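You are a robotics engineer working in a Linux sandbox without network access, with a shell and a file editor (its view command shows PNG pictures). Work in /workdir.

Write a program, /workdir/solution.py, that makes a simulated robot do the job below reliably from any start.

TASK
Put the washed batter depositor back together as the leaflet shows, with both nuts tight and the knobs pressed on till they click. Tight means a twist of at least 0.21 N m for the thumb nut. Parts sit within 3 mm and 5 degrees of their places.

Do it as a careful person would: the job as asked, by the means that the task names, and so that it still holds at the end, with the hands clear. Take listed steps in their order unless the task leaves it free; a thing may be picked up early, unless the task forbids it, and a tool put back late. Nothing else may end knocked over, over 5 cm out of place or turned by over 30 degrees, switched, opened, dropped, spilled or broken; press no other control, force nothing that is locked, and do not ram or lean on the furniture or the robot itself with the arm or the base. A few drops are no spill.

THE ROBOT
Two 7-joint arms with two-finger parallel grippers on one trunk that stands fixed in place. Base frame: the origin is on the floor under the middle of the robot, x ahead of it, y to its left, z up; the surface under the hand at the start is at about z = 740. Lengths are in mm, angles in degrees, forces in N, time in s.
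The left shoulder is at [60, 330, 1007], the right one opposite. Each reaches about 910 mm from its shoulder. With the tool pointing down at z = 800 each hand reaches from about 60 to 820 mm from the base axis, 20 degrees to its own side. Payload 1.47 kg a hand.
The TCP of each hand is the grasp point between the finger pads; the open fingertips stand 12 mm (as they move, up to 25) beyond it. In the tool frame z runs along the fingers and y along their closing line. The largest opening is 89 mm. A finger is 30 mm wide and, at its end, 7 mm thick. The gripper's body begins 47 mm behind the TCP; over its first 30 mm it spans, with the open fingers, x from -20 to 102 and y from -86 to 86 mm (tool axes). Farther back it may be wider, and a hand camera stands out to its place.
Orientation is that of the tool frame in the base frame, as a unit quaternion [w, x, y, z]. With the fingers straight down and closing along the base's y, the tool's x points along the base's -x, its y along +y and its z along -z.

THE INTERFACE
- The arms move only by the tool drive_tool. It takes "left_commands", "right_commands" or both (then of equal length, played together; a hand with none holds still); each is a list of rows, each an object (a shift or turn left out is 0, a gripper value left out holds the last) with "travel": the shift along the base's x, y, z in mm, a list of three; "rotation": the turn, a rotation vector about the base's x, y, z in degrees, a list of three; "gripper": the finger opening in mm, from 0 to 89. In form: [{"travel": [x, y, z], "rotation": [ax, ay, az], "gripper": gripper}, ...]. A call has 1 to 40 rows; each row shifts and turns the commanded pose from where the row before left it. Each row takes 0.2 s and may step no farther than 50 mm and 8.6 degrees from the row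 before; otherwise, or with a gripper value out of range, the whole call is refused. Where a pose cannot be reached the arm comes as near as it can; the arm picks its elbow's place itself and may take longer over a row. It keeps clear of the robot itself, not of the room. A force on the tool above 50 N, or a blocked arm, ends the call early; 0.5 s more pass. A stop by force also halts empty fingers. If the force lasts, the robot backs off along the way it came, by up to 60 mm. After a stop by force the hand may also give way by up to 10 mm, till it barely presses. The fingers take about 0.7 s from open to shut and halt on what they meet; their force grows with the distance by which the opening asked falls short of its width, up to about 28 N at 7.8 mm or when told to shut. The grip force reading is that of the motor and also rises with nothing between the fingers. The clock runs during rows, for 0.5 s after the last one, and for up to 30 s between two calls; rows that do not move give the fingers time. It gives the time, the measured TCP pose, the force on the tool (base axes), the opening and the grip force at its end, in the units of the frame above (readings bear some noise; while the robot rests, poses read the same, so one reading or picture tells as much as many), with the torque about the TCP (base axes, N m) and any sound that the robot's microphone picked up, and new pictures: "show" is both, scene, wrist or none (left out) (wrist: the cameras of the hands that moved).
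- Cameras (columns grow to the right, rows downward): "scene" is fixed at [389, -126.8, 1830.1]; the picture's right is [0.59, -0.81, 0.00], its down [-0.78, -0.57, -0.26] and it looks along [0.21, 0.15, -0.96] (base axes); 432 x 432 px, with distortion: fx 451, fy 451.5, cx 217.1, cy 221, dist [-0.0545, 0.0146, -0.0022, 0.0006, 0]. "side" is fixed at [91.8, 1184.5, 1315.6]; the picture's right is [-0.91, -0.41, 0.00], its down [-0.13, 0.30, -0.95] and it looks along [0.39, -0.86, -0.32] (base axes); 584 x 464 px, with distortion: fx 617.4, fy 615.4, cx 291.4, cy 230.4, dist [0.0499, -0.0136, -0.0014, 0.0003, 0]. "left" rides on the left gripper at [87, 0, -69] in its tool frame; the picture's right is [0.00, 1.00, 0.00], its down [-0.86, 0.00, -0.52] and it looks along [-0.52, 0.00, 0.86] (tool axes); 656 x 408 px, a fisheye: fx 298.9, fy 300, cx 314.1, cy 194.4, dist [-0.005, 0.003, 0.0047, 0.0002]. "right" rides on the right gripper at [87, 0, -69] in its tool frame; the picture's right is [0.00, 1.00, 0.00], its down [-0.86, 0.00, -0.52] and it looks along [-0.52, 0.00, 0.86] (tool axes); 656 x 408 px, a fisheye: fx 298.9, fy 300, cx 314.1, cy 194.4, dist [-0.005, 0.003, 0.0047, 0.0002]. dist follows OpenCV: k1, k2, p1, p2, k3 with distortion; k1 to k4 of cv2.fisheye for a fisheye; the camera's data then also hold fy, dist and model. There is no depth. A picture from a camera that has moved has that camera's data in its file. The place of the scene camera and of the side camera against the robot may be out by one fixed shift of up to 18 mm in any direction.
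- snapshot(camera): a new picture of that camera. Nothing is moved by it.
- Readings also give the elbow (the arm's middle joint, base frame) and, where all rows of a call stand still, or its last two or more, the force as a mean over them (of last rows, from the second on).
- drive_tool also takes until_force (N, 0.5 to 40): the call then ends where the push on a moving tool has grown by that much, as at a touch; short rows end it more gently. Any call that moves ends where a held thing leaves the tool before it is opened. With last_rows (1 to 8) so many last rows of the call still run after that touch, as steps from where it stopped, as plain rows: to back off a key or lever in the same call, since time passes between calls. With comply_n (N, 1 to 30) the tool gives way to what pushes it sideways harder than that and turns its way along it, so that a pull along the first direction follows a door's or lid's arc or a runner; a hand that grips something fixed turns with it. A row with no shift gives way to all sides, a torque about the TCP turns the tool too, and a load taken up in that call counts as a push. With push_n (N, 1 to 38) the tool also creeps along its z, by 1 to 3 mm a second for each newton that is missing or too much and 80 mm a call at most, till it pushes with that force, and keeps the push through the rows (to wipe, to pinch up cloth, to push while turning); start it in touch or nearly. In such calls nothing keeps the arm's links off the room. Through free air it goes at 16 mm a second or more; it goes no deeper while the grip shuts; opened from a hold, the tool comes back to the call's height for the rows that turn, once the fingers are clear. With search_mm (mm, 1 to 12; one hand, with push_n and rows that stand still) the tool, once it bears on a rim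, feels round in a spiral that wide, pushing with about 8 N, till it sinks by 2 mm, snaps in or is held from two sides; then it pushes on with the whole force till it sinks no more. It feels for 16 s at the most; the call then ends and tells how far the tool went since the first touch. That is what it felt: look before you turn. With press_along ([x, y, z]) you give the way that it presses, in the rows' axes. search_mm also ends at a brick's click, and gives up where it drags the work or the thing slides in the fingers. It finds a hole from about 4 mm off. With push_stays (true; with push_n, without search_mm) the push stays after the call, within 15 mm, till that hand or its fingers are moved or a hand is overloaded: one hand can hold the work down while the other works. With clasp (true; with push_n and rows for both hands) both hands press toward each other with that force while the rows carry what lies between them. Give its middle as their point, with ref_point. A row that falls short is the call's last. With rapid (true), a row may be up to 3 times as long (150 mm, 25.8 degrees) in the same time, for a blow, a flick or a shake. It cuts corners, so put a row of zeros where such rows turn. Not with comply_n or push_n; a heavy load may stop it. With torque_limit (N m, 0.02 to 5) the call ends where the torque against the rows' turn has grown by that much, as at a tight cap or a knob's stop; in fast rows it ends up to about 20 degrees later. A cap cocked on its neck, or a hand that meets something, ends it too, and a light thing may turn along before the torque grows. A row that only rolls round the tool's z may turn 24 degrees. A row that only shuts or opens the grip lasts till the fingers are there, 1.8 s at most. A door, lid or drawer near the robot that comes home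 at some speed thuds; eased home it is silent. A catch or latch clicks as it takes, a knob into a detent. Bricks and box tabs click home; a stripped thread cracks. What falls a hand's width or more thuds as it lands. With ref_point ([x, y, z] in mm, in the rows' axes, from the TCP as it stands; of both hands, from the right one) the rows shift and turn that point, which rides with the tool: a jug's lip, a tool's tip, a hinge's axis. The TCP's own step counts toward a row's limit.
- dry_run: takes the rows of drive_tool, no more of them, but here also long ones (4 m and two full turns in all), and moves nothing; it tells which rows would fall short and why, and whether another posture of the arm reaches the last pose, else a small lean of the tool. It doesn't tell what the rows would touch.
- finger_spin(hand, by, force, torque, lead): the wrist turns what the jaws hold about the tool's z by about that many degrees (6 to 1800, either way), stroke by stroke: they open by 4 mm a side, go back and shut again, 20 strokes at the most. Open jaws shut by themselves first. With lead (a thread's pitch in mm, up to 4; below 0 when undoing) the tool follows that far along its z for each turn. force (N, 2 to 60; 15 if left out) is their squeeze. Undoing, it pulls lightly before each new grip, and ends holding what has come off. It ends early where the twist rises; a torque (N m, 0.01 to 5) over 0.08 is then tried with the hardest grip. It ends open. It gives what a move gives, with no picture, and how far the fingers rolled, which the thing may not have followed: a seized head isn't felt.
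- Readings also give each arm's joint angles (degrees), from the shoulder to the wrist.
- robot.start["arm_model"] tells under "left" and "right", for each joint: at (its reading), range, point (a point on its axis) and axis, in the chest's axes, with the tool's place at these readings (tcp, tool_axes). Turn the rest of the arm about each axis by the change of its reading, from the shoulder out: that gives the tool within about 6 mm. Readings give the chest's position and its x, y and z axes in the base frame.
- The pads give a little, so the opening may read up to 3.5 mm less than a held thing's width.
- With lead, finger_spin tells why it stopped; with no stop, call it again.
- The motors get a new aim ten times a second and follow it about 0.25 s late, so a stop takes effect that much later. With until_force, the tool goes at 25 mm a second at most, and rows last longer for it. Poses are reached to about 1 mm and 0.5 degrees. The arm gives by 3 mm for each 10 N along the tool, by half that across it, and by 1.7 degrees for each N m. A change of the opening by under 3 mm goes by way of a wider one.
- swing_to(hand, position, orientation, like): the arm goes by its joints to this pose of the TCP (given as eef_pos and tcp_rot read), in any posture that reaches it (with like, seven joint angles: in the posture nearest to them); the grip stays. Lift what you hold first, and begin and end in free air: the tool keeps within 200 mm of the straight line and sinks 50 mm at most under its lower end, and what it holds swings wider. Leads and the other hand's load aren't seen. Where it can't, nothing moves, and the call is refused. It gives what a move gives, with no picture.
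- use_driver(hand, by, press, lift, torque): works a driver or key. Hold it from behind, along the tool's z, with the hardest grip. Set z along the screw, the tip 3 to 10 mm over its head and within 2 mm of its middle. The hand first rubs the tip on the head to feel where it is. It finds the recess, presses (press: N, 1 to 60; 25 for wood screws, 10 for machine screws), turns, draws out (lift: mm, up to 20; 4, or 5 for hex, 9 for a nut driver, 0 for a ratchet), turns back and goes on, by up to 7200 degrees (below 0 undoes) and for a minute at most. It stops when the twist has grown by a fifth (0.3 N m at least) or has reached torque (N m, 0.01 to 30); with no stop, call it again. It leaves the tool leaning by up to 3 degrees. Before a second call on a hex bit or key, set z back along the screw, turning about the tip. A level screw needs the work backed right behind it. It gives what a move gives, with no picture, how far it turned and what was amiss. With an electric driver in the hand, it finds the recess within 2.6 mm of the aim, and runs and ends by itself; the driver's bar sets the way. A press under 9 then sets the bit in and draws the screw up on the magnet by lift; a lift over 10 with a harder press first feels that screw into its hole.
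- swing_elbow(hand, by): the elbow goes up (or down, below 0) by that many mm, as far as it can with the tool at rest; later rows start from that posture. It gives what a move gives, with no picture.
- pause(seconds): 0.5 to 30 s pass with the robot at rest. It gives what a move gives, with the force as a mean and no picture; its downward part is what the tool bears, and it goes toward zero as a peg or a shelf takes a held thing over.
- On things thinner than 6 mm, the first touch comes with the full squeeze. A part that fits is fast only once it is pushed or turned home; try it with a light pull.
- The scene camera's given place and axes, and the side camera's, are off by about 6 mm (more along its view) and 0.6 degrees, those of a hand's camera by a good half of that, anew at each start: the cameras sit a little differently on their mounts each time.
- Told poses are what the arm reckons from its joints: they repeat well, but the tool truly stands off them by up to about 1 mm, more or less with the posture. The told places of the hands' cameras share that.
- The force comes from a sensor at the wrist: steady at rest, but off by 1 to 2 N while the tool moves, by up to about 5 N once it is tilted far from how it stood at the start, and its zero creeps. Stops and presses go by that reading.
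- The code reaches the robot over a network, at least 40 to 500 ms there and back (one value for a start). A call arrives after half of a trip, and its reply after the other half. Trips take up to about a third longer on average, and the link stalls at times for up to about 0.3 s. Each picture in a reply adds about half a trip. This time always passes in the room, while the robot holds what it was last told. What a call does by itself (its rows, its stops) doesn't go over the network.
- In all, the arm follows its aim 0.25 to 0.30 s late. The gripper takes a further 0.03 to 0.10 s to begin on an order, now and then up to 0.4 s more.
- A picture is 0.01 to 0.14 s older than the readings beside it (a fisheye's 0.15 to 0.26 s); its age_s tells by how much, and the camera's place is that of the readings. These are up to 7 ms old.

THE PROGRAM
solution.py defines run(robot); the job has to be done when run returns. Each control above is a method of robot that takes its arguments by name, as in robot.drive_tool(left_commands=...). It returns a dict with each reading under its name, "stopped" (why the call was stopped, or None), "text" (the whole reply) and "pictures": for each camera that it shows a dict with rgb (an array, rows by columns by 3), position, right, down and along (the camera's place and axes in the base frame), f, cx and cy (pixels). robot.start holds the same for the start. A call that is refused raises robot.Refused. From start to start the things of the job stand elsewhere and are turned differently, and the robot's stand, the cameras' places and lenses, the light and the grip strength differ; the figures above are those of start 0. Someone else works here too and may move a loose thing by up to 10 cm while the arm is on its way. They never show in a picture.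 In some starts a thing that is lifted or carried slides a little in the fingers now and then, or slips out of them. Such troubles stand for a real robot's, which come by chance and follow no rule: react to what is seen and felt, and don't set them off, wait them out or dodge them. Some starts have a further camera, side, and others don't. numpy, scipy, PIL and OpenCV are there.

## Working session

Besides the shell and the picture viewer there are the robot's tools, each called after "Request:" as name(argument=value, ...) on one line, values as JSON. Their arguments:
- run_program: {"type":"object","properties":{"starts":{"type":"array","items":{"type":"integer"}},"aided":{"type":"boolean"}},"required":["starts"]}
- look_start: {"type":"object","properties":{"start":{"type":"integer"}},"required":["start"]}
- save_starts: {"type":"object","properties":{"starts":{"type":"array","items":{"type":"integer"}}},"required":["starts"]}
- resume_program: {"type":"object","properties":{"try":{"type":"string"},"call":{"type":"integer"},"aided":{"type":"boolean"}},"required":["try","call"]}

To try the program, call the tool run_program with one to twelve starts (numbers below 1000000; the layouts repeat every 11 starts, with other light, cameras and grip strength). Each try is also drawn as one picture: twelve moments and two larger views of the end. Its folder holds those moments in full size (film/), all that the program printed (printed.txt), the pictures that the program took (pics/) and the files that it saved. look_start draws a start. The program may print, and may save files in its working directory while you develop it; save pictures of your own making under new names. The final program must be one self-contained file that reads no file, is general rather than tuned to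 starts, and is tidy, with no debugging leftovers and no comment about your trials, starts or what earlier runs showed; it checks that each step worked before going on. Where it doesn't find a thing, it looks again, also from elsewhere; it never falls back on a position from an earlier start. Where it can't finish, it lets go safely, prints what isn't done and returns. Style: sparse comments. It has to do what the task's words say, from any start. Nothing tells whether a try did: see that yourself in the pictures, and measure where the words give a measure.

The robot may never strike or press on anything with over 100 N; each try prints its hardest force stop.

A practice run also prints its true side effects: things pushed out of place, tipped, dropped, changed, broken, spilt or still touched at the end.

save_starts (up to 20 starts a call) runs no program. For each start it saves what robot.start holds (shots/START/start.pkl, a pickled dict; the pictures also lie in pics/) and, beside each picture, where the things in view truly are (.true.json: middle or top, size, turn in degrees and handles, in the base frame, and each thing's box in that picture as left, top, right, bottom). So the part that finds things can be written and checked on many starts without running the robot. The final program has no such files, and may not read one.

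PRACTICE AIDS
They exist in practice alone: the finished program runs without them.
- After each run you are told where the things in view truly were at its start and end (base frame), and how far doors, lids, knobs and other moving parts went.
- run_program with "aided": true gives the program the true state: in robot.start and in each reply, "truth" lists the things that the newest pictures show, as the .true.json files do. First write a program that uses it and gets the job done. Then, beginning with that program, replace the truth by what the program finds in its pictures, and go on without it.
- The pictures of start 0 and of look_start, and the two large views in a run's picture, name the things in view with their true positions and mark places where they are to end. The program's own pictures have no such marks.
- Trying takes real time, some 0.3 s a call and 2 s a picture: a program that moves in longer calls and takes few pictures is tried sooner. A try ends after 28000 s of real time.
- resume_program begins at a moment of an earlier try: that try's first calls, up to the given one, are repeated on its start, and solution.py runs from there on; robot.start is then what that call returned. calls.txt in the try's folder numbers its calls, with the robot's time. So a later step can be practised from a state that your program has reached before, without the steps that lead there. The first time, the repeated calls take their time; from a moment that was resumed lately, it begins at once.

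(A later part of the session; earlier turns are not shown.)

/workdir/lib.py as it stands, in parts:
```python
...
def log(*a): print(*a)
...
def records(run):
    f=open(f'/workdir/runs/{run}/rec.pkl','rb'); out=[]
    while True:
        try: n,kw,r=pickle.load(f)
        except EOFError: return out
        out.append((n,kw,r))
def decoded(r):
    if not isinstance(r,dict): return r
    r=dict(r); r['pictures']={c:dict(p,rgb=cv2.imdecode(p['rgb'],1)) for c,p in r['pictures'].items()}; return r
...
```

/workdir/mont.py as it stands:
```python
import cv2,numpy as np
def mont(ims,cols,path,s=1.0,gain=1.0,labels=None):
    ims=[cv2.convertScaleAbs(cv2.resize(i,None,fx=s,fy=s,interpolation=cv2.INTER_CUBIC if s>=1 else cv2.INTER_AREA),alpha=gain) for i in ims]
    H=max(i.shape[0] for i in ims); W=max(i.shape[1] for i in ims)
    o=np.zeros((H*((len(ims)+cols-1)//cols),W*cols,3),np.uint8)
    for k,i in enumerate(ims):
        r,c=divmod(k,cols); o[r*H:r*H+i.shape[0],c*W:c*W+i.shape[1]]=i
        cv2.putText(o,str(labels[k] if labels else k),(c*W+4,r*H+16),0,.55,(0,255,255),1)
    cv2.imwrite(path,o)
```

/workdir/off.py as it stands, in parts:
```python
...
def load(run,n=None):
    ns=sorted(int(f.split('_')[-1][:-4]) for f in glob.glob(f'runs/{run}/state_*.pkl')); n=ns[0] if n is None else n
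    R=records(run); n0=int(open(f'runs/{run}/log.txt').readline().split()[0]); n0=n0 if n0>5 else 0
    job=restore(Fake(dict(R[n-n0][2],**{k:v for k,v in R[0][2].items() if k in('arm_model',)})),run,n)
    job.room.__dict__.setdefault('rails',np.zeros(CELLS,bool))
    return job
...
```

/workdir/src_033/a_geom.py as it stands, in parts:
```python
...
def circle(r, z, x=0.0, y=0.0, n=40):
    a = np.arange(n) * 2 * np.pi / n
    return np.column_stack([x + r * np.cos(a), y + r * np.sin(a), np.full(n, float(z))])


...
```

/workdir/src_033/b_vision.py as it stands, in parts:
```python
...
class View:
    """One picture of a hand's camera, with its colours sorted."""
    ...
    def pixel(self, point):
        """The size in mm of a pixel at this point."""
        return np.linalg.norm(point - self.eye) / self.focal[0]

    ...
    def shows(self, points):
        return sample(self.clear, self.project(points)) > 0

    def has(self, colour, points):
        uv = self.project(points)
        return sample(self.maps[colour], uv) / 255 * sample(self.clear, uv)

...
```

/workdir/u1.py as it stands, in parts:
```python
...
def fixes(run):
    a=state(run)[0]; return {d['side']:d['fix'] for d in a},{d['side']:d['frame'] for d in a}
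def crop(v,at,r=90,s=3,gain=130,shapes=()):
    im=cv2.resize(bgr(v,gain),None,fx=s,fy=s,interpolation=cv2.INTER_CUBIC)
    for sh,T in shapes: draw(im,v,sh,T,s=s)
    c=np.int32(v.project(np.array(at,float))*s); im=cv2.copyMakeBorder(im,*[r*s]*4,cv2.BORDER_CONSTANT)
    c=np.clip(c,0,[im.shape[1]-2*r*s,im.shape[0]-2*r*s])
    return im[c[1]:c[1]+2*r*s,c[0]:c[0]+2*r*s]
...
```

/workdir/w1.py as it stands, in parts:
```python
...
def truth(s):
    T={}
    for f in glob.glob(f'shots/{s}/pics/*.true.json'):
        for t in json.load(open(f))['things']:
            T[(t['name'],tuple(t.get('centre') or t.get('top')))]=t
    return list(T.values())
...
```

```bash
cd /workdir && cat src/f_job.py; nproc; free -g | head -2
```

```text
# ---------------------------------------------------------------- getting about and looking round

# held: the part's pose in the tool frame; seen: that pose as the camera made it out; width: that of the grip
Load = namedtuple('Load', 'part grip held seen width')


class Robot:
    """The two arms and what they know of the room."""

    def __init__(self, robot):
        self.robot, self.last = robot, robot.start
        self.arms = (Arm(self, 'right'), Arm(self, 'left'))
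        self.room, self.views, self.load, self.busy = None, [], None, None
        self.shaken, self.vain_searches = False, 0

    def outline(self, opening, part=None, held=None):
        points = hand_points(opening, 8)
        return np.vstack(points + (apply(held, part.shape.all_points),) if part else points)

    def surroundings(self, opening):
        """The heights of things, and the points of the hand and its load that have to stay above them."""
        part, held = (self.load.part, self.load.held) if self.load else (None, None)
        return self.room.heights(part), self.outline(opening, part, held)

    def clearance(self, arm):
        """A test of whether tool poses keep the hand and its load off things."""
        if self.room is None:
            return lambda tools: False
        heights, points = self.surroundings(arm.width)
        heights = grown(heights, 10)
        return lambda tools: sunk(heights, tools, points).max() < -8

    def travel(self, arm, goal, opening=None):
        """Takes the tool to the goal over the top of things, with the other arm out of the way."""
        if self.busy not in (None, arm):
            self.park()
        self.busy, start, step = arm, arm.tool, 25 if self.load else 40
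        if np.linalg.norm((goal - start)[:2, 3]) > 8 or np.linalg.norm((goal - start)[:3, :3]) > 0.1:
            heights, points = self.surroundings(max(arm.width, opening or 0))
            poses = route(arm, heights, start, goal, points, low=bool(self.load))
            if poses is None:
                raise Trouble('no clear way')
            arm.glide(poses[0], step)
            arm.follow(poses[1:])
            ahead = arm.sweep([arm.tool, goal, raised(goal, -60)])
            for _ in range(3):
                if arm.discomfort(arm.reading('joint angles')) < 1.1 or not arm.repose(ahead):
                    break
        if opening and opening != arm.opening:
            arm.grip(opening)
        arm.glide(goal, step)

    def park(self):
        arm = self.busy
        self.travel(arm, arm.rest)
        if np.abs(arm.reading('joint angles') - REST_JOINTS).max() > 45:
            arm.swing_to(REST_JOINTS)
        self.busy = None

    def look(self, arm):
        view = arm.look()
        self.room.carve(view)
        return view

    def vantage(self, spot, arms=None):
        """An arm, and a pose of its tool, from which the camera looks down on a spot."""
        heights, points = grown(self.room.heights(), 26), self.outline(89)
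        for back, tilt in [(back, 31) for back in range(40, 260, 20)] + [(0, 15), (-30, 0), (-70, 0)]:
            for arm in sorted(arms or self.arms, key=lambda arm: -arm.sign * spot[1]):
                at = spot - back * unit((spot - arm.shoulder) * [1, 1, 0])
                for height in (235, 290):
                    T = arm.facing(np.r_[at[:2], TABLE + height], tilt)
                    if strain(arm, T[None], 0)[0] < 0.6 and sunk(heights, T[None], points)[0] < -20:
                        return arm, T
        return None, None

    def look_down(self, spot, arms=None):
        """A view of the spot from above, in a list that is empty if the hand can't get there."""
        arm, T = self.vantage(np.array([*spot[:2], TABLE]), arms)
        if arm is None:
            return []
        try:
            self.travel(arm, T, 89)
        except Trouble:
            return []
        return [self.look(arm)]

    def seek(self, kind, near):
        """Looks over the mat, outward from a point, till enough parts of the kind are known."""
        spots = block((400, 590, 790), np.arange(self.room.sides[0] + 110, self.room.sides[1] - 50, 190), [TABLE])
        views = []
        for spot in [near] + sorted(spots, key=lambda spot: np.linalg.norm((spot - near)[:2])):
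            if not self.room.missing(kind):
                return
            view = self.look_down(spot)
            views = views[-2:] + view
            self.room.notice(view)
            if view and self.room.missing(kind):
                self.room.notice_astray(kind, views)
            log('  seek', kind, spot[:2], [(p.at, round(lean_of(p.T)), round(p.score, 2)) for p in self.room.loose(kind)])
        self.vain_searches += 1
        for part in self.room.loose(kind):
            part.misses = 0

    def free_spots(self, near, heights):
        """Places on the mat with room round them, the roomiest and nearest to a point first."""
        room = cv2.distanceTransform(np.uint8(heights < TABLE + 1), cv2.DIST_L2, 5) * CELL
        spots = block(np.arange(380, 640, 10.0), np.arange(-420, 421, 10.0), [0.0])
        worth = np.minimum(room[cell_of(spots)], 110) - 0.15 * np.linalg.norm(spots[:, :2] - near, axis=1)
        best = []
        for spot in spots[np.argsort(-worth)]:
            if room[cell_of(spot)] > 40 and len(best) < 30 and all(np.linalg.norm(spot - other) > 35 for other in best):
                best.append(spot)
        return best

    def find_frame(self):
        found = [fit(FRAME_EDGES, T, self.views, SLIDE_AND_TURN, (12, 8, 5, 4))
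                 for view in self.views for yaw in (0, -6, 6, -12, 12, -18, 18)
                 for _, T in search(view, FRAME, FRAME.resting(TABLE + 6.9, 0, yaw), (440, 860, -400, 400), 0.45)[:3]]
        T, match = max(found, key=lambda f: f[1], default=(None, 0))
        log('frame', [(round(m, 2), T[:2, 3]) for T, m in sorted(found, key=lambda f: -f[1])[:3]])
        return T if match > 0.4 else None

    def rechart(self, frame):
        self.room = Room(frame)
        for view in self.views:
            self.room.carve(view)
        self.room.chart()
        for arm, edge in zip(self.arms, self.room.sides):
            arm.elbow_limit = max(arm.sign * edge - 146, 334)
            arm.rest[1, 3] = arm.sign * np.clip(arm.sign * edge - 200, 270, 330)

    def notice_glass(self, views):
        """The mat shows through the barrels, so they have to be known before the hand goes down."""
        self.room.merge([part for view in views for part in self.room.spot(view, 'barrel', TABLE, ZONE)], views)

    def feel_table(self, arm):
        """Touches the mat at a free spot. Gives its height, and views of the fingers over it."""
        def over(spot, height):
            return arm.facing(spot + UP * (TABLE + height))

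        tried = []
        for _ in range(6):
            space = Space(self.room.heights())
            spots = (spot for spot in self.free_spots((560, self.room.frame[1, 3] + arm.sign * 120), space.maps[0])
                     if space.rate(arm, over(spot, 27)[None], 30, 170)[0] < 0.5 and tuple(spot) not in tried)
            spot = next(spots, None)
            if spot is None:
                break
            tried.append(tuple(spot))
            self.travel(arm, over(spot, 190), 89)
            views = [self.look(arm)]
            self.notice_glass(views)
            if Space(self.room.heights()).rate(arm, over(spot, 27)[None], 30, 170)[0] > 0.5:
                continue
            if views[0].has('mat', circle(32, TABLE, *spot[:2])).mean() < 0.7:
                continue
            for opening in (60, 30):
                arm.grip(opening)
                views.append(self.look(arm))
            touched = not arm.shift(-UP * 142, 5, until_force=4) and arm.shift(-UP * 36, 1.2, until_force=3)
            level = arm.tool[2, 3] - fingertip(arm.width)
            log('level', level)
            arm.rise(TABLE + 160 - arm.tool[2, 3], 25)
            if touched and abs(level - TABLE) < 8:
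                return level, views
        raise Trouble('the table was not found')

    def set_up(self, arm):
        """Finds how the arm's camera sits, and where the frame and the table are for this arm."""
        s, (x, y) = arm.sign, self.room.frame[:2, 3]
        own = s * np.clip(s * y, -30, 400)
        for higher in (0, 25, -15):
            views = []
            for at, psi, tilt in (((x - 135, own + s * 50, 1000), -s * 150, 0),
                                  ((x - 110, own + s * 40, 985), -s * 100, 10),
                                  ((x - 45, own + s * 40, 980), -s * 45, 30), ((x - 25, own, 965), 0, 31),
                                  ((x - 60, own + s * 20, 950), s * 80, 0)):
                self.travel(arm, pose(at + UP * higher, tool_axes(psi, tilt)), 89)
                views.append(self.look(arm))
            self.room.chart()
            others = [self.views[self.arms.index(arm)]]
            for spot in ((x + 130, y + s * 110), (x + 50, y + s * 340)):
                others += self.look_down(spot, [arm])
                self.room.chart()
            self.notice_glass(views)
            start = self.room.frame.copy()
            start[2, 3], fingers = self.feel_table(arm)
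            arm.fix, arm.frame, agree = calibrate(start, views, fingers)
            log('cal', arm.fix[:3, 3], arm.frame[:3, 3], turn_of(arm.frame[:3, :3])[2], agree)
            if agree > 0.75:
                for view in others:
                    view.mount(arm.fix)
                    view.mask_hand()
                self.views += views + others[1:] + fingers[:1]
                return
        raise Trouble('the frame could not be measured')

    def survey(self):
        self.views = [View(self.last['pictures'][arm.side], arm.width) for arm in self.arms]
        frame = self.find_frame()
        for arm in self.arms:
            if frame is None:
                arm.glide(pose(arm.tool[:3, 3] + [110, 0, 0], tool_axes(180, -20)))
                self.views.append(arm.look())
                frame = self.find_frame()
        if frame is None:
            raise Trouble('the frame was not found')
        self.rechart(frame)
        self.busy = self.arms[1]
        for arm in self.arms:
            self.set_up(arm)
        self.rechart(self.arms[0].frame)
        self.room.notice(self.views)
        for kind in FLAT:
            self.room.notice_flat(kind, self.views)
        self.room.pin_fixtures()
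2
               total        used        free      shared  buff/cache   available
Mem:               3           0           3           0           0           3
```

```bash
cd /workdir && python3 -c "
from w1 import truth
for t in truth(4): print(t['name'], t['centre'], t['tilt'])
"; cat u1.py | head -40; ls runs | tr '\n' ' '; df -h . | tail -1; for r in 019_start2 021_start41 021_start43 022_start48 022_start50 023_start56 023_start60 023_start62 024_start78 021_start34 023_start63 024_start68 033_start136 034_start136; do echo == $r; grep -E "plan (nut|knob)" runs/$r/log.txt | cut -c1-60; done
```

```text
nozzle [486.0, 3.0, 762.0] 0
seal ring [491.0, -183.0, 743.0] 0
barrel [506.0, 99.0, 772.0] 0
piston [809.0, 269.0, 792.0] 0
nozzle [526.0, 338.0, 762.0] 0
seal ring [464.0, 181.0, 743.0] 0
barrel [737.0, 316.0, 772.0] 0
piston [732.0, 397.0, 792.0] 0
nozzle [735.0, 119.0, 762.0] 0
seal ring [437.0, 254.0, 743.0] 0
barrel [628.0, 304.0, 772.0] 0
piston [523.0, 402.0, 792.0] 0
clamp plate [678.0, -292.0, 760.0] 0
push bar [702.0, -358.0, 760.0] 0
knob [634.0, -206.0, 750.0] 0
knob [777.0, -149.0, 750.0] 0
from lib import *
import gzip
def state(run,n=None):
    fs=sorted(glob.glob(f'/workdir/runs/{run}/state_*.pkl'),key=lambda f:int(f.split('_')[-1][:-4]))
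    return pickle.load(gzip.open(fs[0] if n is None else f'/workdir/runs/{run}/state_{n}.pkl'))
def fixes(run):
    a=state(run)[0]; return {d['side']:d['fix'] for d in a},{d['side']:d['frame'] for d in a}
def crop(v,at,r=90,s=3,gain=130,shapes=()):
    im=cv2.resize(bgr(v,gain),None,fx=s,fy=s,interpolation=cv2.INTER_CUBIC)
    for sh,T in shapes: draw(im,v,sh,T,s=s)
    c=np.int32(v.project(np.array(at,float))*s); im=cv2.copyMakeBorder(im,*[r*s]*4,cv2.BORDER_CONSTANT)
    c=np.clip(c,0,[im.shape[1]-2*r*s,im.shape[0]-2*r*s])
    return im[c[1]:c[1]+2*r*s,c[0]:c[0]+2*r*s]
if __name__=='__main__':
    run='009_start2'; fx,F=fixes(run); V={v.call:v for v in views(run,None,fx)}
    print(sorted(V))
    N=SHAPES['nozzle'];R=SHAPES['ring']
    a=pose((662.52,471.45,740.04)); b=pose((781.87,89,740.04)); c=F['left']@pose((0,0,38)); r=pose((578.95,-42.26,740.04)); rs=F['left']@pose((0,0,69))
    ims=[crop(V[k],apply(T,sh.middle),70,3,130,[(sh,T)]) for k,sh,T in((52,N,a),(55,N,a),(80,N,b),(83,N,b),(77,N,c),(147,R,r),(150,R,r),(155,R,r),(170,R,rs))]
    mont(ims,3,'v/a.png')
002_start0 003_start0 004_start0 005_start3 006_start0 006_start1 006_start3 006_start7 007_start0 007_start1 007_start3 007_start6 007_start7 008_start12 008_start14 008_start16 008_start20 009_start2 009_start7 010_start2 011_start2 012_start2 013_start2 014_start2 015_start2 016_start0 016_start1 016_start3 016_start4 016_start5 016_start6 017_start1 018_start0 018_start1 018_start10 018_start2 018_start3 018_start4 018_start5 018_start6 018_start7 018_start8 018_start9 019_start2 020_start22 020_start23 020_start25 020_start26 020_start27 020_start29 020_start30 020_start31 021_start33 021_start34 021_start35 021_start36 021_start37 021_start38 021_start39 021_start41 021_start42 021_start43 022_start44 022_start45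 022_start46 022_start47 022_start48 022_start49 022_start50 022_start51 022_start52 022_start54 023_start55 023_start56 023_start57 023_start58 023_start59 023_start60 023_start62 023_start63 023_start64 023_start65 024_start66 024_start67 024_start68 024_start69 024_start70 024_start71 024_start72 024_start73 024_start74 024_start78 025_start79 025_start80 025_start81 025_start82 025_start83 025_start84 025_start85 025_start86 025_start87 025_start89 026_start90 026_start91 026_start92 026_start93 026_start94 026_start95 026_start96 026_start97 026_start98 026_start99 027_start100 027_start101 027_start102 027_start103 027_start104 027_start105 027_start106 027_start111 027_start113 027_start115 028_start94 029_start94 030_start94 031_start116 031_start117 031_start118 031_start119 031_start120 031_start121 031_start122 031_start123 031_start124 031_start125 032_start119 032_start122 032_start126 032_start127 032_start128 032_start129 032_start130 032_start131 032_start132 032_start133 033_start134 033_start135 033_start136 033_start137 033_start138 033_start139 033_start140 033_start141 033_start142 033_start143 034_start136 /dev/vda        252G   17G   65G  21% /
== 019_start2
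51 plan knob [601.82 102.69 749.68] 0 left 7.7 [-7.5  6. ] 3
54 plan knob [602.2  102.2  750.35] 0 left 12.2 [-7.5  6. ] 
323 plan nut [569.09 -99.43 748.38] 0 left 0.96 [0. 0.] 39 1
327 plan nut [568.67 -99.89 749.05] 0 left 4.46 [0. 0.] 39 1
356 plan nut [530.83  68.56 748.38] 0 right 1.63 [30.  0.] 3
360 plan nut [531.73  67.54 748.38] 0 right 4.96 [37.5  0. ]
389 plan nut [677.59 -51.47 881.38] 0 right 9.03 [15.  6.] 3
392 plan nut [674.45 -52.56 881.38] 0 right 8.09 [15.  0.] 3
418 plan nut [680.04 -57.22 884.33] 46 right 12.86 [118.7 -1
425 plan nut [681.09 -57.16 884.33] 45 right 15.31 [120.31 -
430 plan nut [680.54 -55.72 886.32] 45 right 14.03 [125.16 -
433 plan nut [680.36 -56.07 886.32] 41 right 18.79 [121.08 -
452 plan nut [677.52 -51.71 881.38] 0 right 9.03 [15.  6.] 3
455 plan nut [674.31 -52.69 881.38] 0 right 8.04 [15.  0.] 3
471 plan nut [677.44 -51.59 881.38] 0 right 9.03 [15.  6.] 3
474 plan nut [674.41 -52.46 881.38] 0 right 7.97 [0. 0.] 39 
499 plan nut [681.32 -51.81 881.38] 0 right 9.05 [30. 12.] 3
504 plan nut [674.82 -52.76 881.38] 0 right 8.1 [52.5  0. ] 
528 plan nut [679.99 -57.07 884.33] 45 right 12.21 [120.76 -
534 plan nut [680.91 -57.16 884.33] 45 right 15.8 [118.86 -1
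560 plan nut [681.49 -51.92 881.38] 0 right 9.05 [30. 12.] 3
564 plan nut [674.82 -52.79 881.38] 0 right 8.1 [52.5  0. ] 
582 plan nut [677.56 -51.4  881.38] 0 right 9.03 [15.  6.] 3
585 plan nut [674.47 -52.44 881.38] 0 right 7.98 [0. 0.] 39 
602 plan nut [676.55 -53.52 884.33] 43 right 9.64 [61.23 12.
605 plan nut [675.28 -55.48 884.33] 34 right 12.58 [60.91 12
610 plan nut [675.75 -54.   887.6 ] 27 right 12.17 [53.32 12
613 plan nut [675.6  -53.65 887.6 ] 28 right 16.14 [52.93 12
630 plan nut [677.25 -51.75 881.38] 0 right 9.02 [15.  6.] 3
633 plan nut [674.29 -52.69 881.38] 0 right 8.03 [15.  0.] 3
== 021_start41
93 plan knob [763.68  80.24 750.54] 0 left 9.02 [ 0. 18.] 35
97 plan knob [764.08  79.91 750.9 ] 0 left 12.2 [ 0. 18.] 35
112 plan nut [797.9   24.57 749.24] 0 left 10.39 [-22.5  24.
117 plan nut [798.01  25.65 749.6 ] 0 left 13.69 [-22.5  24.
133 plan nut [610.76   6.79 749.24] 0 right 8.83 [ 0. 18.] 3
139 plan nut [607.31   7.68 753.08] 61 right 21.41 [-19.91  
421 plan nut [466.95 -16.95 753.84] 89 right 11.37 [76.55 54
426 plan nut [465.43 -19.87 749.24] 0 right 5.4 [75.  0.] 39
450 plan nut [ 409.43 -214.83  752.19] 45 right 12.36 [15.75
455 plan nut [ 415.17 -216.55  754.91] 101 right 34.76 [-26.
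471 plan nut [525.19 -41.   752.19] 50 right 17.05 [81.08 -6
476 plan nut [526.78 -38.66 752.25] 33 right 19.57 [95.02  0
498 plan nut [521.06 -42.85 749.24] 180 right 38.25 [-52.5  
502 plan nut [521.74 -44.82 749.24] 0 right 23.8 [-52.5   0.
519 plan nut [490.27 -69.9  749.24] 0 left 0.96 [0. 0.] 39 1
525 plan nut [492.26 -71.83 754.91] 97 left 38.41 [-23.47  4
533 plan nut [490.8  -70.68 749.24] 0 left 4.81 [-22.5   0. 
539 plan nut [492.44 -70.39 754.75] 96 left 39.64 [178.17 -3
686 plan nut [490.69 -71.07 749.24] 0 left 8.96 [0. 0.] 39 1
693 plan nut [487.62 -70.95 754.4 ] 81 left 39.37 [  0.66 -1
832 plan nut [490.92 -71.62 749.24] 0 left 12.96 [0. 0.] 39 
838 plan nut [492.1  -71.64 754.39] 94 left 46.24 [-13.35  5
985 plan nut [490.59 -71.23 749.24] 0 left 16.96 [0. 0.] 39 
991 plan nut [492.09 -71.83 754.77] 96 left 50.48 [-22.02  5
1138 plan nut [489.29 -72.33 753.84] 86 right 47.64 [ 76.04 
1142 plan nut [490.24 -71.15 749.24] 0 right 47.68 [75.  0.]
1229 plan nut [519.75 -52.15 753.84] 94 right 66.77 [28.48 1
1233 plan nut [521.04 -50.22 749.24] 0 right 51.55 [30.  0.]
1321 plan nut [490.4  -70.36 749.24] 0 left 20.96 [0. 0.] 39
1327 plan nut [491.91 -68.51 755.03] 99 left 62.6 [23.51 54.
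1472 plan nut [490.51 -70.33 749.24] 0 left 24.96 [0. 0.] 39
1478 plan nut [487.92 -70.6  754.42] 77 left 63.12 [ 14.01 -
1618 plan nut [489.25 -71.48 753.84] 88 right 63.75 [ 75.52 
1622 plan nut [489.94 -70.2  749.24] 0 right 63.68 [75.  0.]
== 021_start43
356 plan nut [563.12 -38.5  749.49] 0 right 1.26 [120.   0.]
361 plan nut [563.42 -38.41 749.49] 0 right 4.98 [120.   0.]
374 plan nut [559.33 120.42 749.49] 0 left 1.38 [60.  0.] 39
381 plan nut [558.62 122.   753.94] 99 left 19.98 [88.44 54.
389 plan nut [568.23 -38.79 752.43] 52 right 9.14 [-16.78  4
395 plan nut [565.78 -37.76 749.49] 0 right 5.34 [-45.   0.]
411 plan nut [557.12 -51.27 752.43] 45 left 9.49 [25.94 42. 
417 plan nut [555.58 -51.57 748.67] 0 left 4.94 [-30.   0.] 
423 plan nut [555.58 -51.57 748.67] 0 left 4.46 [-30.   0.] 
501 plan nut [563.59 120.07 754.09] 85 left 15.03 [ 1.27 54.
506 plan nut [559.18 120.73 748.67] 0 left 17.36 [30. 24.] 3
528 plan nut [519.71  89.53 749.49] 0 left 4.64 [-120.    0.
532 plan nut [519.57  89.62 748.67] 0 left 8.46 [-120.    0.
628 plan nut [551.64 -49.66 752.43] 47 right 21.04 [-77.85  
632 plan nut [553.84 -49.55 754.13] 90 right 30.44 [-65.89 -
653 plan nut [498.65  90.7  754.09] 96 right 15.91 [-89.48 -
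657 plan nut [498.37  91.07 754.18] 88 right 16.23 [-88.69 -
672 plan nut [521.19  90.94 749.49] 0 right 1.43 [0. 0.] 39 
677 plan nut [522.    91.53 754.8 ] 99 right 23.1 [12.06 54.
683 plan nut [521.36  91.05 749.49] 180 right 34.71 [ 7.5 48
687 plan nut [520.78  90.85 749.49] 0 right 9.32 [7.5 0. ] 3
== 022_start48
69 plan knob [ 776.01 -149.66  750.  ] 0 right 9.41 [ 7.5 12
76 plan knob [ 775.93 -149.51  750.  ] 0 right 12.47 [30. 12
84 plan nut [763.58 -93.15 748.7 ] 0 right 8.73 [ 7.5 12. ] 
88 plan nut [764.46 -93.51 748.7 ] 0 right 12.43 [ 7.5 12. ]
106 plan nut [663.67 -21.35 814.7 ] 180 right 22.65 [0. 8.] 
110 plan nut [664.47 -20.64 814.7 ] 180 right 26.4 [0. 8.] 3
525 plan nut [382.25  78.15 748.53] 0 right 0.61 [90.  0.] 3
530 plan nut [378.92  82.8  748.7 ] 0 right 4.57 [90.  0.] 3
551 plan nut [808.64 100.57 748.67] 0 left 11.5 [-22.5  18. 
551 plan nut [ 715.45 -192.54  751.62] 49 right 35.34 [-65.4
551 plan nut [808.64 100.57 748.67] 0 left 12.06 [-22.5  18.
558 plan nut [809.58 100.71 749.01] 0 left 15.65 [-22.5  18.
574 plan nut [ 715.45 -192.54  751.62] 49 right 35.7 [-65.45
574 plan nut [519.21  -0.1  748.06] 0 left 0.69 [-135.    0.
578 plan nut [519.16  -0.48 749.01] 0 left 4.56 [-135.    0.
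606 plan nut [ 715.45 -192.54  751.62] 49 right 36.27 [-65.4
613 plan nut [ 715.54 -191.48  751.64] 49 right 38.72 [-63.9
631 plan nut [506.06   0.53 751.54] 49 right 13.08 [-0.52 42
637 plan nut [505.71   0.83 751.64] 47 right 16.12 [-0.5 42.
652 plan nut [519.73   1.71 748.64] 0 right 0.63 [-67.5   0.
656 plan nut [519.36   1.43 748.7 ] 0 right 4.57 [-67.5   0.
877 plan knob [ 754.39 -209.58  750.  ] 0 right 1.52 [82.5 1
882 plan knob [ 754.49 -209.26  750.  ] 0 right 5.46 [82.5 1
902 plan knob [ 382.56 -113.36  750.  ] 0 right 0.44 [22.5  
907 plan knob [ 383.08 -113.59  750.  ] 0 right 4.22 [22.5  
927 plan knob [ 439.14 -110.31  750.  ] 0 right 0.44 [22.5  
932 plan knob [ 439.66 -110.52  750.  ] 0 right 4.22 [22.5  
950 plan knob [ 632.34 -206.05  750.  ] 0 right 14.65 [-82.5
955 plan knob [ 632.37 -205.81  750.  ] 0 right 7.65 [105.  
== 022_start50
68 plan nut [764.86  18.02 749.6 ] 0 left 9.55 [ 0. 24.] 39 
72 plan nut [764.64  17.41 749.08] 0 left 13.2 [ 0. 24.] 39 
409 plan nut [ 669.22 -444.64  749.6 ] 0 right 0.6 [90.  0.]
414 plan nut [ 669.42 -443.9   749.6 ] 0 right 4.55 [90.  0.
427 plan nut [ 482.13 -405.56  749.6 ] 0 right 0.57 [97.5  0
431 plan nut [ 482.24 -405.51  749.6 ] 0 right 4.56 [97.5  0
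443 plan nut [ 549.33 -164.88  749.39] 180 right 26.58 [82.5
443 plan nut [430.35 -12.13 749.6 ] 0 right 0.56 [112.5   0.
448 plan nut [430.84 -10.89 749.6 ] 0 right 4.56 [112.5   0.
474 plan nut [ 549.33 -164.88  749.39] 180 right 26.81 [-82.
479 plan nut [ 548.77 -165.14  749.6 ] 180 right 30.42 [-82.
493 plan nut [517.32  -6.02 755.7 ] 104 right 23.38 [-44.68 
498 plan nut [517.5   -2.39 755.99] 92 right 25.29 [-43.14 -
516 plan nut [517.73   0.96 749.6 ] 0 left 1.06 [0. 0.] 39 1
523 plan nut [517.69   0.28 749.08] 0 left 4.56 [0. 0.] 39 1
== 023_start56
65 plan nut [794.8  172.74 749.13] 0 left 8.7 [15. 18.] 39 N
71 plan nut [794.34 172.66 749.25] 0 left 12.4 [15. 18.] 39 
493 plan nut [572.65  56.23 749.13] 0 left 1.87 [-142.5    0
503 plan nut [571.55  55.75 749.25] 0 left 4.56 [-142.5    0
517 plan nut [505.87 205.65 748.94] 0 left 0.41 [52.5  0. ] 
522 plan nut [506.02 203.84 752.2 ] 41 left 12.56 [98.94  0.
530 plan nut [389.5  -59.02 749.13] 0 left 0.67 [60.  0.] 39
534 plan nut [390.14 -59.08 749.25] 0 left 4.39 [60.  0.] 39
546 plan nut [444.3   18.07 750.82] 49 left 8.5 [10.56 -6.  
550 plan nut [445.09  19.2  752.2 ] 40 left 11.43 [9.79 0.  
571 plan nut [419.75  -0.25 749.13] 0 left 0.67 [-127.5    0
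575 plan nut [419.66  -0.62 749.25] 0 left 4.39 [-127.5    0
604 plan nut [502.7  198.2  752.07] 49 left 17.35 [-70.04  -
609 plan nut [502.69 200.57 752.2 ] 36 left 20.6 [-68.84  -0
684 plan nut [499.39 203.7  748.12] 0 left 13.06 [0. 0.] 39 
691 plan nut [504.35 203.57 749.25] 0 left 16.56 [0. 0.] 39 
697 plan nut [501.87 203.9  749.06] 180 left 35.5 [  0. -12.
701 plan nut [502.39 203.51 749.25] 180 left 35.65 [0. 0.] 3
716 plan nut [484.58 168.92 749.13] 180 left 31.5 [-52.5 -12
720 plan nut [484.72 168.79 749.25] 180 left 35.41 [-52.5 -1
735 plan nut [407.51  -7.9  756.64] 104 left 27.78 [-119.57 
740 plan nut [405.06  -3.57 753.85] 93 left 24.58 [-119.3  -
755 plan nut [420.76  -0.01 749.13] 0 right 6.06 [0. 0.] 39 
762 plan nut [420.52  -0.62 749.13] 0 right 9.56 [0. 0.] 39 
774 plan nut [454.17 -32.41 748.95] 0 right 5.58 [45.  0.] 3
778 plan nut [454.13 -32.53 749.13] 0 right 9.56 [45.  0.] 3
1053 plan knob [798.9   -3.74 750.43] 0 right 4.37 [52.5 36.
1058 plan knob [798.84  -4.49 750.43] 0 right 8.09 [52.5 36.
1081 plan knob [541.6   -6.91 750.43] 0 left 0.86 [-22.5   0
1089 plan knob [541.76  -7.04 750.55] 0 left 4.2 [-22.5   0.
1111 plan knob [592.66 103.12 750.43] 0 left 3.86 [-157.5  -
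1116 plan knob [592.62 104.22 750.55] 0 left 7.63 [-157.5  -
== 023_start60
401 plan nut [ 711.26 -283.19  749.64] 0 right 6.12 [0. 0.] 
407 plan nut [ 710.87 -281.9   749.64] 0 right 9.62 [0. 0.] 
432 plan nut [ 470.18 -224.93  749.64] 0 right 7.41 [-15.   
437 plan nut [ 469.98 -225.26  749.64] 0 right 11.39 [-15.  
451 plan nut [449.69   0.62 749.64] 0 left 0.89 [0. 0.] 39 1
458 plan nut [449.8    0.44 749.09] 0 left 4.39 [0. 0.] 39 1
476 plan nut [475.91 306.94 749.46] 0 left 1.05 [22.5  0. ] 
482 plan nut [479.33 307.98 752.02] 60 left 13.56 [69.62 -0.
494 plan nut [475.71 307.21 749.48] 0 left 5.05 [22.5  0. ] 
500 plan nut [479.48 308.11 752.02] 60 left 17.49 [69.94 -6.
562 plan nut [475.48 307.36 748.83] 0 left 1.05 [22.5  0. ] 
572 plan nut [476.96 309.9  749.09] 180 left 30.9 [-67.5  48
594 plan nut [463.42   4.75 752.5 ] 49 right 14.06 [26.79 42
609 plan nut [462.64   3.27 754.24] 89 right 19.65 [ 21.92 -
629 plan nut [460.72 -31.35 749.64] 0 left 0.89 [0. 0.] 39 1
636 plan nut [460.72 -31.35 749.64] 0 left 0.89 [0. 0.] 39 1
641 plan nut [460.72 -31.35 749.64] 0 left 0.89 [0. 0.] 39 1
646 plan nut [460.72 -31.35 749.64] 0 left 0.89 [0. 0.] 39 1
651 plan nut [460.72 -31.35 749.64] 0 left 0.89 [0. 0.] 39 1
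657 plan nut [460.72 -31.35 749.64] 0 left 0.89 [0. 0.] 39 1
664 plan nut [460.8  -31.04 749.09] 0 left 4.39 [0. 0.] 39 1
888 plan knob [449.08 148.32 750.94] 0 left 0.7 [0. 0.] 35 0
893 plan knob [449.08 148.32 750.94] 0 left 0.7 [0. 0.] 35 0
903 plan knob [448.89 149.21 750.39] 0 left 4.2 [0. 0.] 35 0
917 plan knob [598.44 -63.54 750.94] 0 left 0.29 [7.5 0. ] 3
922 plan knob [598.14 -63.91 750.39] 0 left 4.2 [7.5 0. ] 35
944 plan knob [576.96   0.1  750.94] 0 left 0.86 [-135.    0
949 plan knob [576.76   0.25 750.39] 0 left 4.8 [-135.    0.
963 plan knob [570.1   38.41 752.05] 90 left 13.48 [-128.67 
968 plan knob [569.74  37.58 752.09] 91 left 17.34 [-128.03 
984 plan knob [518.67   0.35 750.94] 0 left 0.57 [-105.    0
988 plan knob [518.67   0.34 750.39] 0 left 4.2 [-105.    0.
1005 plan knob [489.67 150.69 750.94] 180 left 25.17 [-120. 
1010 plan knob [489.28 151.95 750.39] 180 left 30.78 [-120. 
1025 plan knob [507.33  -7.23 752.41] 90 left 18.79 [-112.04
1029 plan knob [507.42  -7.54 752.09] 92 left 25.8 [-112.42 
1045 plan knob [517.65   1.26 750.94] 0 left 0.96 [-105.    
1049 plan knob [517.55   0.71 750.39] 0 left 4.6 [-105.    6
== 023_start62
65 plan nut [814.41  81.93 749.07] 0 left 9.54 [-15.  24.] 3
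65 plan nut [611.74  -6.72 749.07] 0 left 8.54 [ 0. 18.] 39 
69 plan nut [612.25  -6.62 749.32] 0 left 12.4 [ 0. 18.] 39 
80 plan nut [611.87  -6.51 749.03] 0 left 8.4 [ 0. 18.] 39 N
83 plan nut [612.09  -6.21 749.32] 0 left 12.4 [ 0. 18.] 39 
94 plan nut [587.79  12.96 753.49] 90 left 22.14 [-4.13  0. 
98 plan nut [587.79  12.43 753.92] 91 left 26.01 [-2.67  0. 
114 plan nut [814.41  81.93 749.07] 0 left 9.98 [-22.5  24. 
189 plan nut [814.29  82.34 749.07] 0 left 10.0 [-22.5  24. 
266 plan nut [814.29  82.34 749.07] 0 left 10.05 [-15.  24.]
365 plan nut [814.29  82.34 749.07] 0 left 10.36 [-37.5  24.
413 plan nut [813.82  81.98 748.56] 0 left 9.87 [-37.5  24. 
441 plan nut [813.82  81.98 748.56] 0 left 11.13 [-45.  24.]
441 plan nut [813.82  81.98 748.56] 0 left 11.57 [-45.  24.]
446 plan nut [814.25  82.18 749.32] 0 left 15.24 [-45.  24.]
462 plan nut [519.71  60.19 749.07] 0 left 0.62 [-127.5    0
466 plan nut [520.08  60.07 749.32] 0 left 4.45 [-127.5    0
490 plan nut [431.85 311.45 753.48] 90 left 31.3 [-21.79  -0
495 plan nut [432.06 311.19 753.92] 91 left 34.97 [-22.05   
514 plan nut [429.29 305.74 753.41] 90 left 27.58 [-15.43  -
520 plan nut [429.42 306.58 753.92] 91 left 31.0 [-11.02   0
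536 plan nut [507.04  51.16 753.61] 90 left 16.0 [-134.07  -
540 plan nut [507.48  51.39 753.92] 92 left 19.94 [-134.76  
558 plan nut [520.5   59.58 749.07] 0 right 1.47 [0. 0.] 39 
564 plan nut [519.9   59.5  749.07] 0 right 4.97 [0. 0.] 39 
578 plan nut [520.37  59.81 748.7 ] 0 right 0.97 [0. 0.] 39 
581 plan nut [520.53  59.91 749.07] 0 right 4.97 [0. 0.] 39 
757 plan knob [ 694.64 -367.93  750.37] 0 right 1.59 [ 0. 12
763 plan knob [ 694.3  -367.86  750.37] 0 right 5.0 [ 0. 12.
786 plan knob [790.92 -88.96 750.37] 0 right 2.29 [37.5 24. 
791 plan knob [790.83 -88.63 750.37] 0 right 6.0 [37.5 24. ]
809 plan knob [469.87 -52.18 750.37] 0 left 0.7 [0. 0.] 35 6
815 plan knob [470.05 -51.97 750.62] 0 left 4.2 [0. 0.] 35 6
== 024_start78
67 plan nut [793.6  172.47 749.46] 0 left 8.7 [22.5 18. ] 39
72 plan nut [793.58 172.63 749.01] 0 left 12.35 [22.5 18. ] 
84 plan nut [556.4   84.13 753.98] 90 left 31.71 [-28.52  -8
787 plan nut [570.6   55.63 749.07] 0 left 2.11 [-60.   0.] 
796 plan nut [571.38  55.76 749.01] 0 left 5.24 [-67.5   0. 
828 plan nut [555.92  84.31 754.06] 90 left 32.55 [-115.28  
833 plan nut [556.01  84.24 753.61] 91 left 36.2 [-116.95   
851 plan nut [443.43  19.12 753.48] 90 right 17.32 [-52.31 -
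858 plan nut [443.56  19.75 754.06] 91 right 20.46 [-52.69 -
874 plan nut [420.64  -1.44 749.46] 0 right 6.02 [-37.5   0.
878 plan nut [420.71  -0.98 749.46] 0 right 9.59 [-37.5   0.
== 021_start34
67 plan nut [794.71 172.32 749.21] 0 left 8.69 [15. 18.] 39 
72 plan nut [794.45 172.32 748.91] 0 left 12.4 [15. 18.] 39 
413 plan nut [451.97 -29.85 749.21] 0 left 0.89 [0. 0.] 39 1
424 plan nut [451.49 -29.82 748.91] 0 left 4.39 [0. 0.] 39 1
448 plan nut [571.47  55.48 749.21] 0 right 7.38 [-67.5   0.
455 plan nut [571.67  56.52 749.21] 0 right 10.41 [-67.5   0
672 plan knob [798.88  -3.12 750.51] 0 right 4.37 [52.5 36. 
677 plan knob [798.74  -3.42 750.51] 0 right 8.09 [52.5 36. 
699 plan knob [541.18  -7.05 750.51] 0 left 0.87 [-22.5   0.
707 plan knob [541.63  -7.01 750.21] 0 left 4.2 [-22.5   0. 
722 plan knob [593.   103.5  750.51] 0 left 3.92 [45. 36.] 3
727 plan knob [592.7  103.48 750.21] 0 left 7.4 [45. 36.] 35
750 plan knob [590.67 -26.4  752.21] 86 right 12.52 [159.53 
758 plan knob [591.32 -26.51 752.31] 89 right 17.52 [159.21 
781 plan knob [519.47  -0.68 750.51] 0 left 0.7 [0. 0.] 35 6
787 plan knob [519.62  -1.22 750.21] 0 left 4.2 [0. 0.] 35 6
== 023_start63
70 plan nut [609.     8.21 749.07] 0 left 8.56 [ 0. 18.] 39 
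74 plan nut [609.12   8.52 748.51] 0 left 12.2 [ 0. 18.] 39 
107 plan knob [762.13  81.34 750.37] 0 left 9.02 [ 0. 18.] 3
111 plan knob [761.89  81.58 749.81] 0 left 12.59 [-7.5 12. 
128 plan nut [796.31  26.63 749.07] 0 left 10.19 [-22.5  24.
133 plan nut [796.25  26.85 748.51] 0 left 13.5 [-22.5  24. 
148 plan nut [599.09  58.82 748.95] 0 right 7.81 [-15.   0.]
154 plan nut [599.07  58.1  749.07] 0 right 11.2 [-15.   0.]
428 plan knob [ 738.88 -115.15  750.37] 0 right 9.27 [82.5 1
434 plan knob [ 738.27 -113.8   750.37] 0 right 12.2 [82.5 1
449 plan knob [ 737.26 -116.43  750.37] 0 right 13.75 [60. 2
468 plan knob [ 737.4  -116.58  749.11] 0 right 17.75 [60. 2
487 plan knob [ 737.44 -116.36  749.58] 0 right 21.75 [60. 2
506 plan knob [ 737.42 -116.38  750.37] 0 right 25.75 [60. 2
525 plan knob [ 739.46 -112.7   752.07] 90 right 44.77 [60.0
545 plan knob [ 737.57 -116.61  749.8 ] 0 right 37.75 [60. 2
564 plan knob [ 737.36 -116.58  749.08] 0 right 41.75 [60. 2
583 plan knob [ 737.59 -116.48  750.2 ] 0 right 45.75 [60. 2
602 plan knob [ 737.36 -116.41  749.86] 0 right 49.75 [60. 2
609 plan knob [ 739.58 -114.06  750.37] 0 right 52.8 [60. 24
623 plan knob [ 737.6  -116.31  750.  ] 0 right 53.75 [60. 2
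630 plan knob [ 739.62 -114.29  750.37] 0 right 56.8 [60. 24
644 plan knob [ 739.16 -112.45  752.07] 90 right 72.36 [61.5
651 plan knob [ 739.47 -114.12  750.37] 0 right 60.81 [60. 2
666 plan knob [ 737.75 -116.3   750.37] 0 right 61.75 [60. 2
673 plan knob [ 739.87 -114.15  750.37] 0 right 64.8 [60. 24
687 plan knob [ 737.61 -116.37  749.94] 0 right 65.75 [60. 2
706 plan knob [ 737.49 -116.28  750.05] 0 right 69.75 [60. 2
713 plan knob [ 739.92 -114.11  750.37] 0 right 72.8 [60. 24
727 plan knob [ 737.85 -115.49  749.1 ] 180 right 88.36 [-90
733 plan knob [ 737.74 -119.46  750.37] 180 right 91.23 [-90
746 plan knob [ 737.59 -115.92  750.37] 0 right 77.75 [60. 2
== 024_start68
69 plan knob [604.08 102.67 750.86] 0 left 8.41 [-7.5  6. ] 
73 plan knob [604.61 102.14 751.77] 0 left 12.25 [0. 6.] 35 
473 plan nut [ 570.44 -100.    749.56] 0 left 0.94 [0. 0.] 3
481 plan nut [571.37 -99.87 750.47] 0 left 4.44 [0. 0.] 39 1
495 plan nut [533.6   67.29 749.56] 0 left 0.44 [37.5  0. ] 
499 plan nut [534.    67.69 750.47] 0 left 4.44 [37.5  0. ] 
525 plan nut [479.84  14.62 749.56] 0 right 1.58 [0. 0.] 39 
532 plan nut [478.82  14.72 749.56] 0 right 5.08 [0. 0.] 39 
687 plan knob [421.44   1.07 750.86] 0 left 0.7 [0. 0.] 35 6
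693 plan knob [423.01   0.89 751.77] 0 left 4.2 [0. 0.] 35 6
717 plan knob [ 538.23 -300.38  750.86] 0 right 1.74 [-30.  
723 plan knob [ 538.4  -300.3   750.86] 0 right 5.0 [-30.  1
748 plan knob [ 656.95 -115.1   750.86] 0 right 3.83 [22.5 2
753 plan knob [ 657.   -115.72  750.86] 0 right 7.65 [22.5 2
766 plan knob [670.15 -99.27 752.37] 90 right 34.46 [-97.48 
771 plan knob [670.09 -98.63 752.56] 90 right 37.71 [-96.39 
789 plan knob [521.62   0.45 752.4 ] 90 left 19.78 [-165.64 
796 plan knob [522.8    0.07 753.47] 92 left 22.44 [-165.29 
813 plan knob [520.96   0.65 750.86] 0 left 0.93 [-105.    6
817 plan knob [521.37   0.54 751.77] 0 left 4.6 [-105.    6.
== 033_start136
69 plan knob [ 777.74 -150.47  751.13] 0 right 9.49 [ 7.5 12
76 plan knob [ 777.83 -150.35  751.13] 0 right 12.9 [ 7.5 12
92 plan nut [809.69 100.84 749.83] 0 left 9.3 [-15.  24.] 39
99 plan nut [809.89 101.04 748.66] 0 left 12.6 [-15.  24.] 3
116 plan nut [766.31 -94.3  749.83] 0 right 9.13 [ 7.5 12. ]
124 plan nut [766.47 -94.46 749.83] 0 right 12.54 [ 7.5 12. 
137 plan nut [758.85 -30.26 752.6 ] 49 right 26.76 [11. 16.]
141 plan nut [756.32 -30.41 752.77] 45 right 31.73 [-12.39  
456 plan nut [542.01 -90.13 749.83] 0 right 0.61 [90.  0.] 3
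461 plan nut [541.83 -90.08 749.83] 0 right 4.57 [90.  0.] 3
== 034_start136
150 plan nut [757.45 -32.77 749.73] 180 right 28.39 [ 0. 16.
154 plan nut [757.44 -33.14 749.83] 180 right 32.29 [ 0. 16.
576 plan nut [542.14 -90.23 749.83] 0 right 0.61 [90.  0.] 3
581 plan nut [541.88 -90.07 749.83] 0 right 4.56 [90.  0.] 3
616 plan nut [394.4  -23.31 752.58] 49 right 16.69 [-39.24  
621 plan nut [392.56 -21.46 752.78] 38 right 20.49 [-39.53 -
710 plan nut [387.77 -16.17 752.77] 46 right 12.34 [15.62 -6
718 plan nut [387.77 -16.17 752.77] 46 right 17.5 [15.62 -6.
799 plan nut [388.72 -16.98 752.77] 49 right 12.64 [30.49 -6
804 plan nut [386.63 -22.04 752.76] 60 right 17.07 [ 28.56 -
812 plan nut [386.63 -22.04 752.76] 60 left 18.82 [-151.44  
818 plan nut [389.84 -19.2  748.66] 0 left 8.85 [-150.    0.
904 plan nut [389.44 -20.53 748.4 ] 0 left 1.05 [0. 0.] 39 1
910 plan nut [391.95 -19.15 748.66] 0 left 4.55 [0. 0.] 39 1
916 plan nut [389.65 -19.01 748.66] 180 left 34.49 [  0. -12
920 plan nut [389.48 -18.97 748.66] 180 left 34.64 [0. 0.] 3
939 plan nut [521.14   1.35 748.99] 180 left 38.49 [-142.5  
943 plan nut [520.39  -2.72 751.61] 45 left 24.79 [ 1.5 42. 
1031 plan nut [522.01   6.52 749.62] 0 left 1.05 [0. 0.] 39 
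1114 plan nut [521.57   6.51 749.63] 0 left 1.05 [0. 0.] 39 
```

```bash
cd /workdir && cat > w44.py <<'EOF'
from w37 import *
import re,lib
lib.log=lambda *a:None
RUNS='021_start41 021_start43 022_start48 022_start50 023_start56 023_start60 023_start62 024_start78 033_start136 034_start136 031_start116 031_start121 031_start124 032_start127 032_start131 033_start138 033_start141'.split()
out=[]
for run in RUNS:
    try: R=records(run)
    except Exception as e: print(run,e); continue
    base=150 if run.startswith('034') else 0
    fx,fr=fixes(run)
    plans_=[(int(m[1]),np.array([float(x) for x in m[2].split()]),int(m[3])) for m in re.finditer(r'^(\d+) plan nut \[(.*?)\] (\d+)',open(f'runs/{run}/log.txt').read(),re.M)]
    used=set(); spots=[]
    for n,at,lean in plans_:
        if at[2]>770: continue
        for k in range(n,min(n+5,len(R)+base)):
            r=R[k-base][2]
            if k in used or not isinstance(r,dict) or not r.get('pictures'): continue
            for side,p in decoded(r)['pictures'].items():
                if side not in fx or r[side+'_width']<33: continue
                v=View(p,r[side+'_width'],fx[side])
                if v.pixel(at)<0.85 and v.shows(circle(14,750,*at[:2])).mean()>0.9 and v.has('yellow',circle(6,at[2],*at[:2])).mean()>0.6:
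                    if sum(np.linalg.norm((at-s)[:2])<8 for s in spots)<(12 if base else 3):
                        used.add(k); spots.append(at); out.append(dict(run=run,call=k,at=at,p={a:b for a,b in p.items()},width=r[side+'_width'],fix=fx[side],level=fr[side][2,3]))
    print(run,len(out),flush=True)
for o in out: o['p']['rgb']=cv2.imencode('.png',o['p']['rgb'])[1]
pickle.dump(out,open('nuts.pkl','wb'))
EOF
time python3 w44.py
```

```text
021_start41 16
021_start43 30
022_start48 45
022_start50 58
023_start56 79
023_start60 92
023_start62 106
024_start78 116
033_start136 123
034_start136 142
031_start116 [Errno 2] No such file or directory: '/workdir/runs/031_start116/rec.pkl'
031_start121 [Errno 2] No such file or directory: '/workdir/runs/031_start121/rec.pkl'
031_start124 [Errno 2] No such file or directory: '/workdir/runs/031_start124/rec.pkl'
032_start127 146
032_start131 150
033_start138 155
033_start141 162
real	0m11.175s
user	0m10.338s
sys	0m0.978s
```

```bash
cd /workdir && cat > w45.py <<'EOF'
from w37 import *
def nutset():
    D=pickle.load(open('nuts.pkl','rb'))
    for o in D:
        yield o,View(dict(o['p'],rgb=cv2.imdecode(o['p']['rgb'],1)),o['width'],o['fix'])
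if __name__=='__main__':
    ims=[]
    for i,(o,v) in enumerate(nutset()):
        r=int(22/v.pixel(o['at']))
        im=cv2.resize(crop(v,o['at'],r,4,130),(128,128),interpolation=cv2.INTER_AREA); cv2.putText(im,str(i),(2,14),0,0.5,(255,255,255),1); ims.append(im)
    for k in (0,1):
        a=ims[k*84:k*84+84]; a+=[ims[0]*0]*(84-len(a))
        cv2.imwrite(f'v/n{k}.png',np.vstack([np.hstack(a[j:j+12]) for j in range(0,84,12)]))
EOF
python3 w45.py
```

```text
(no output)
```

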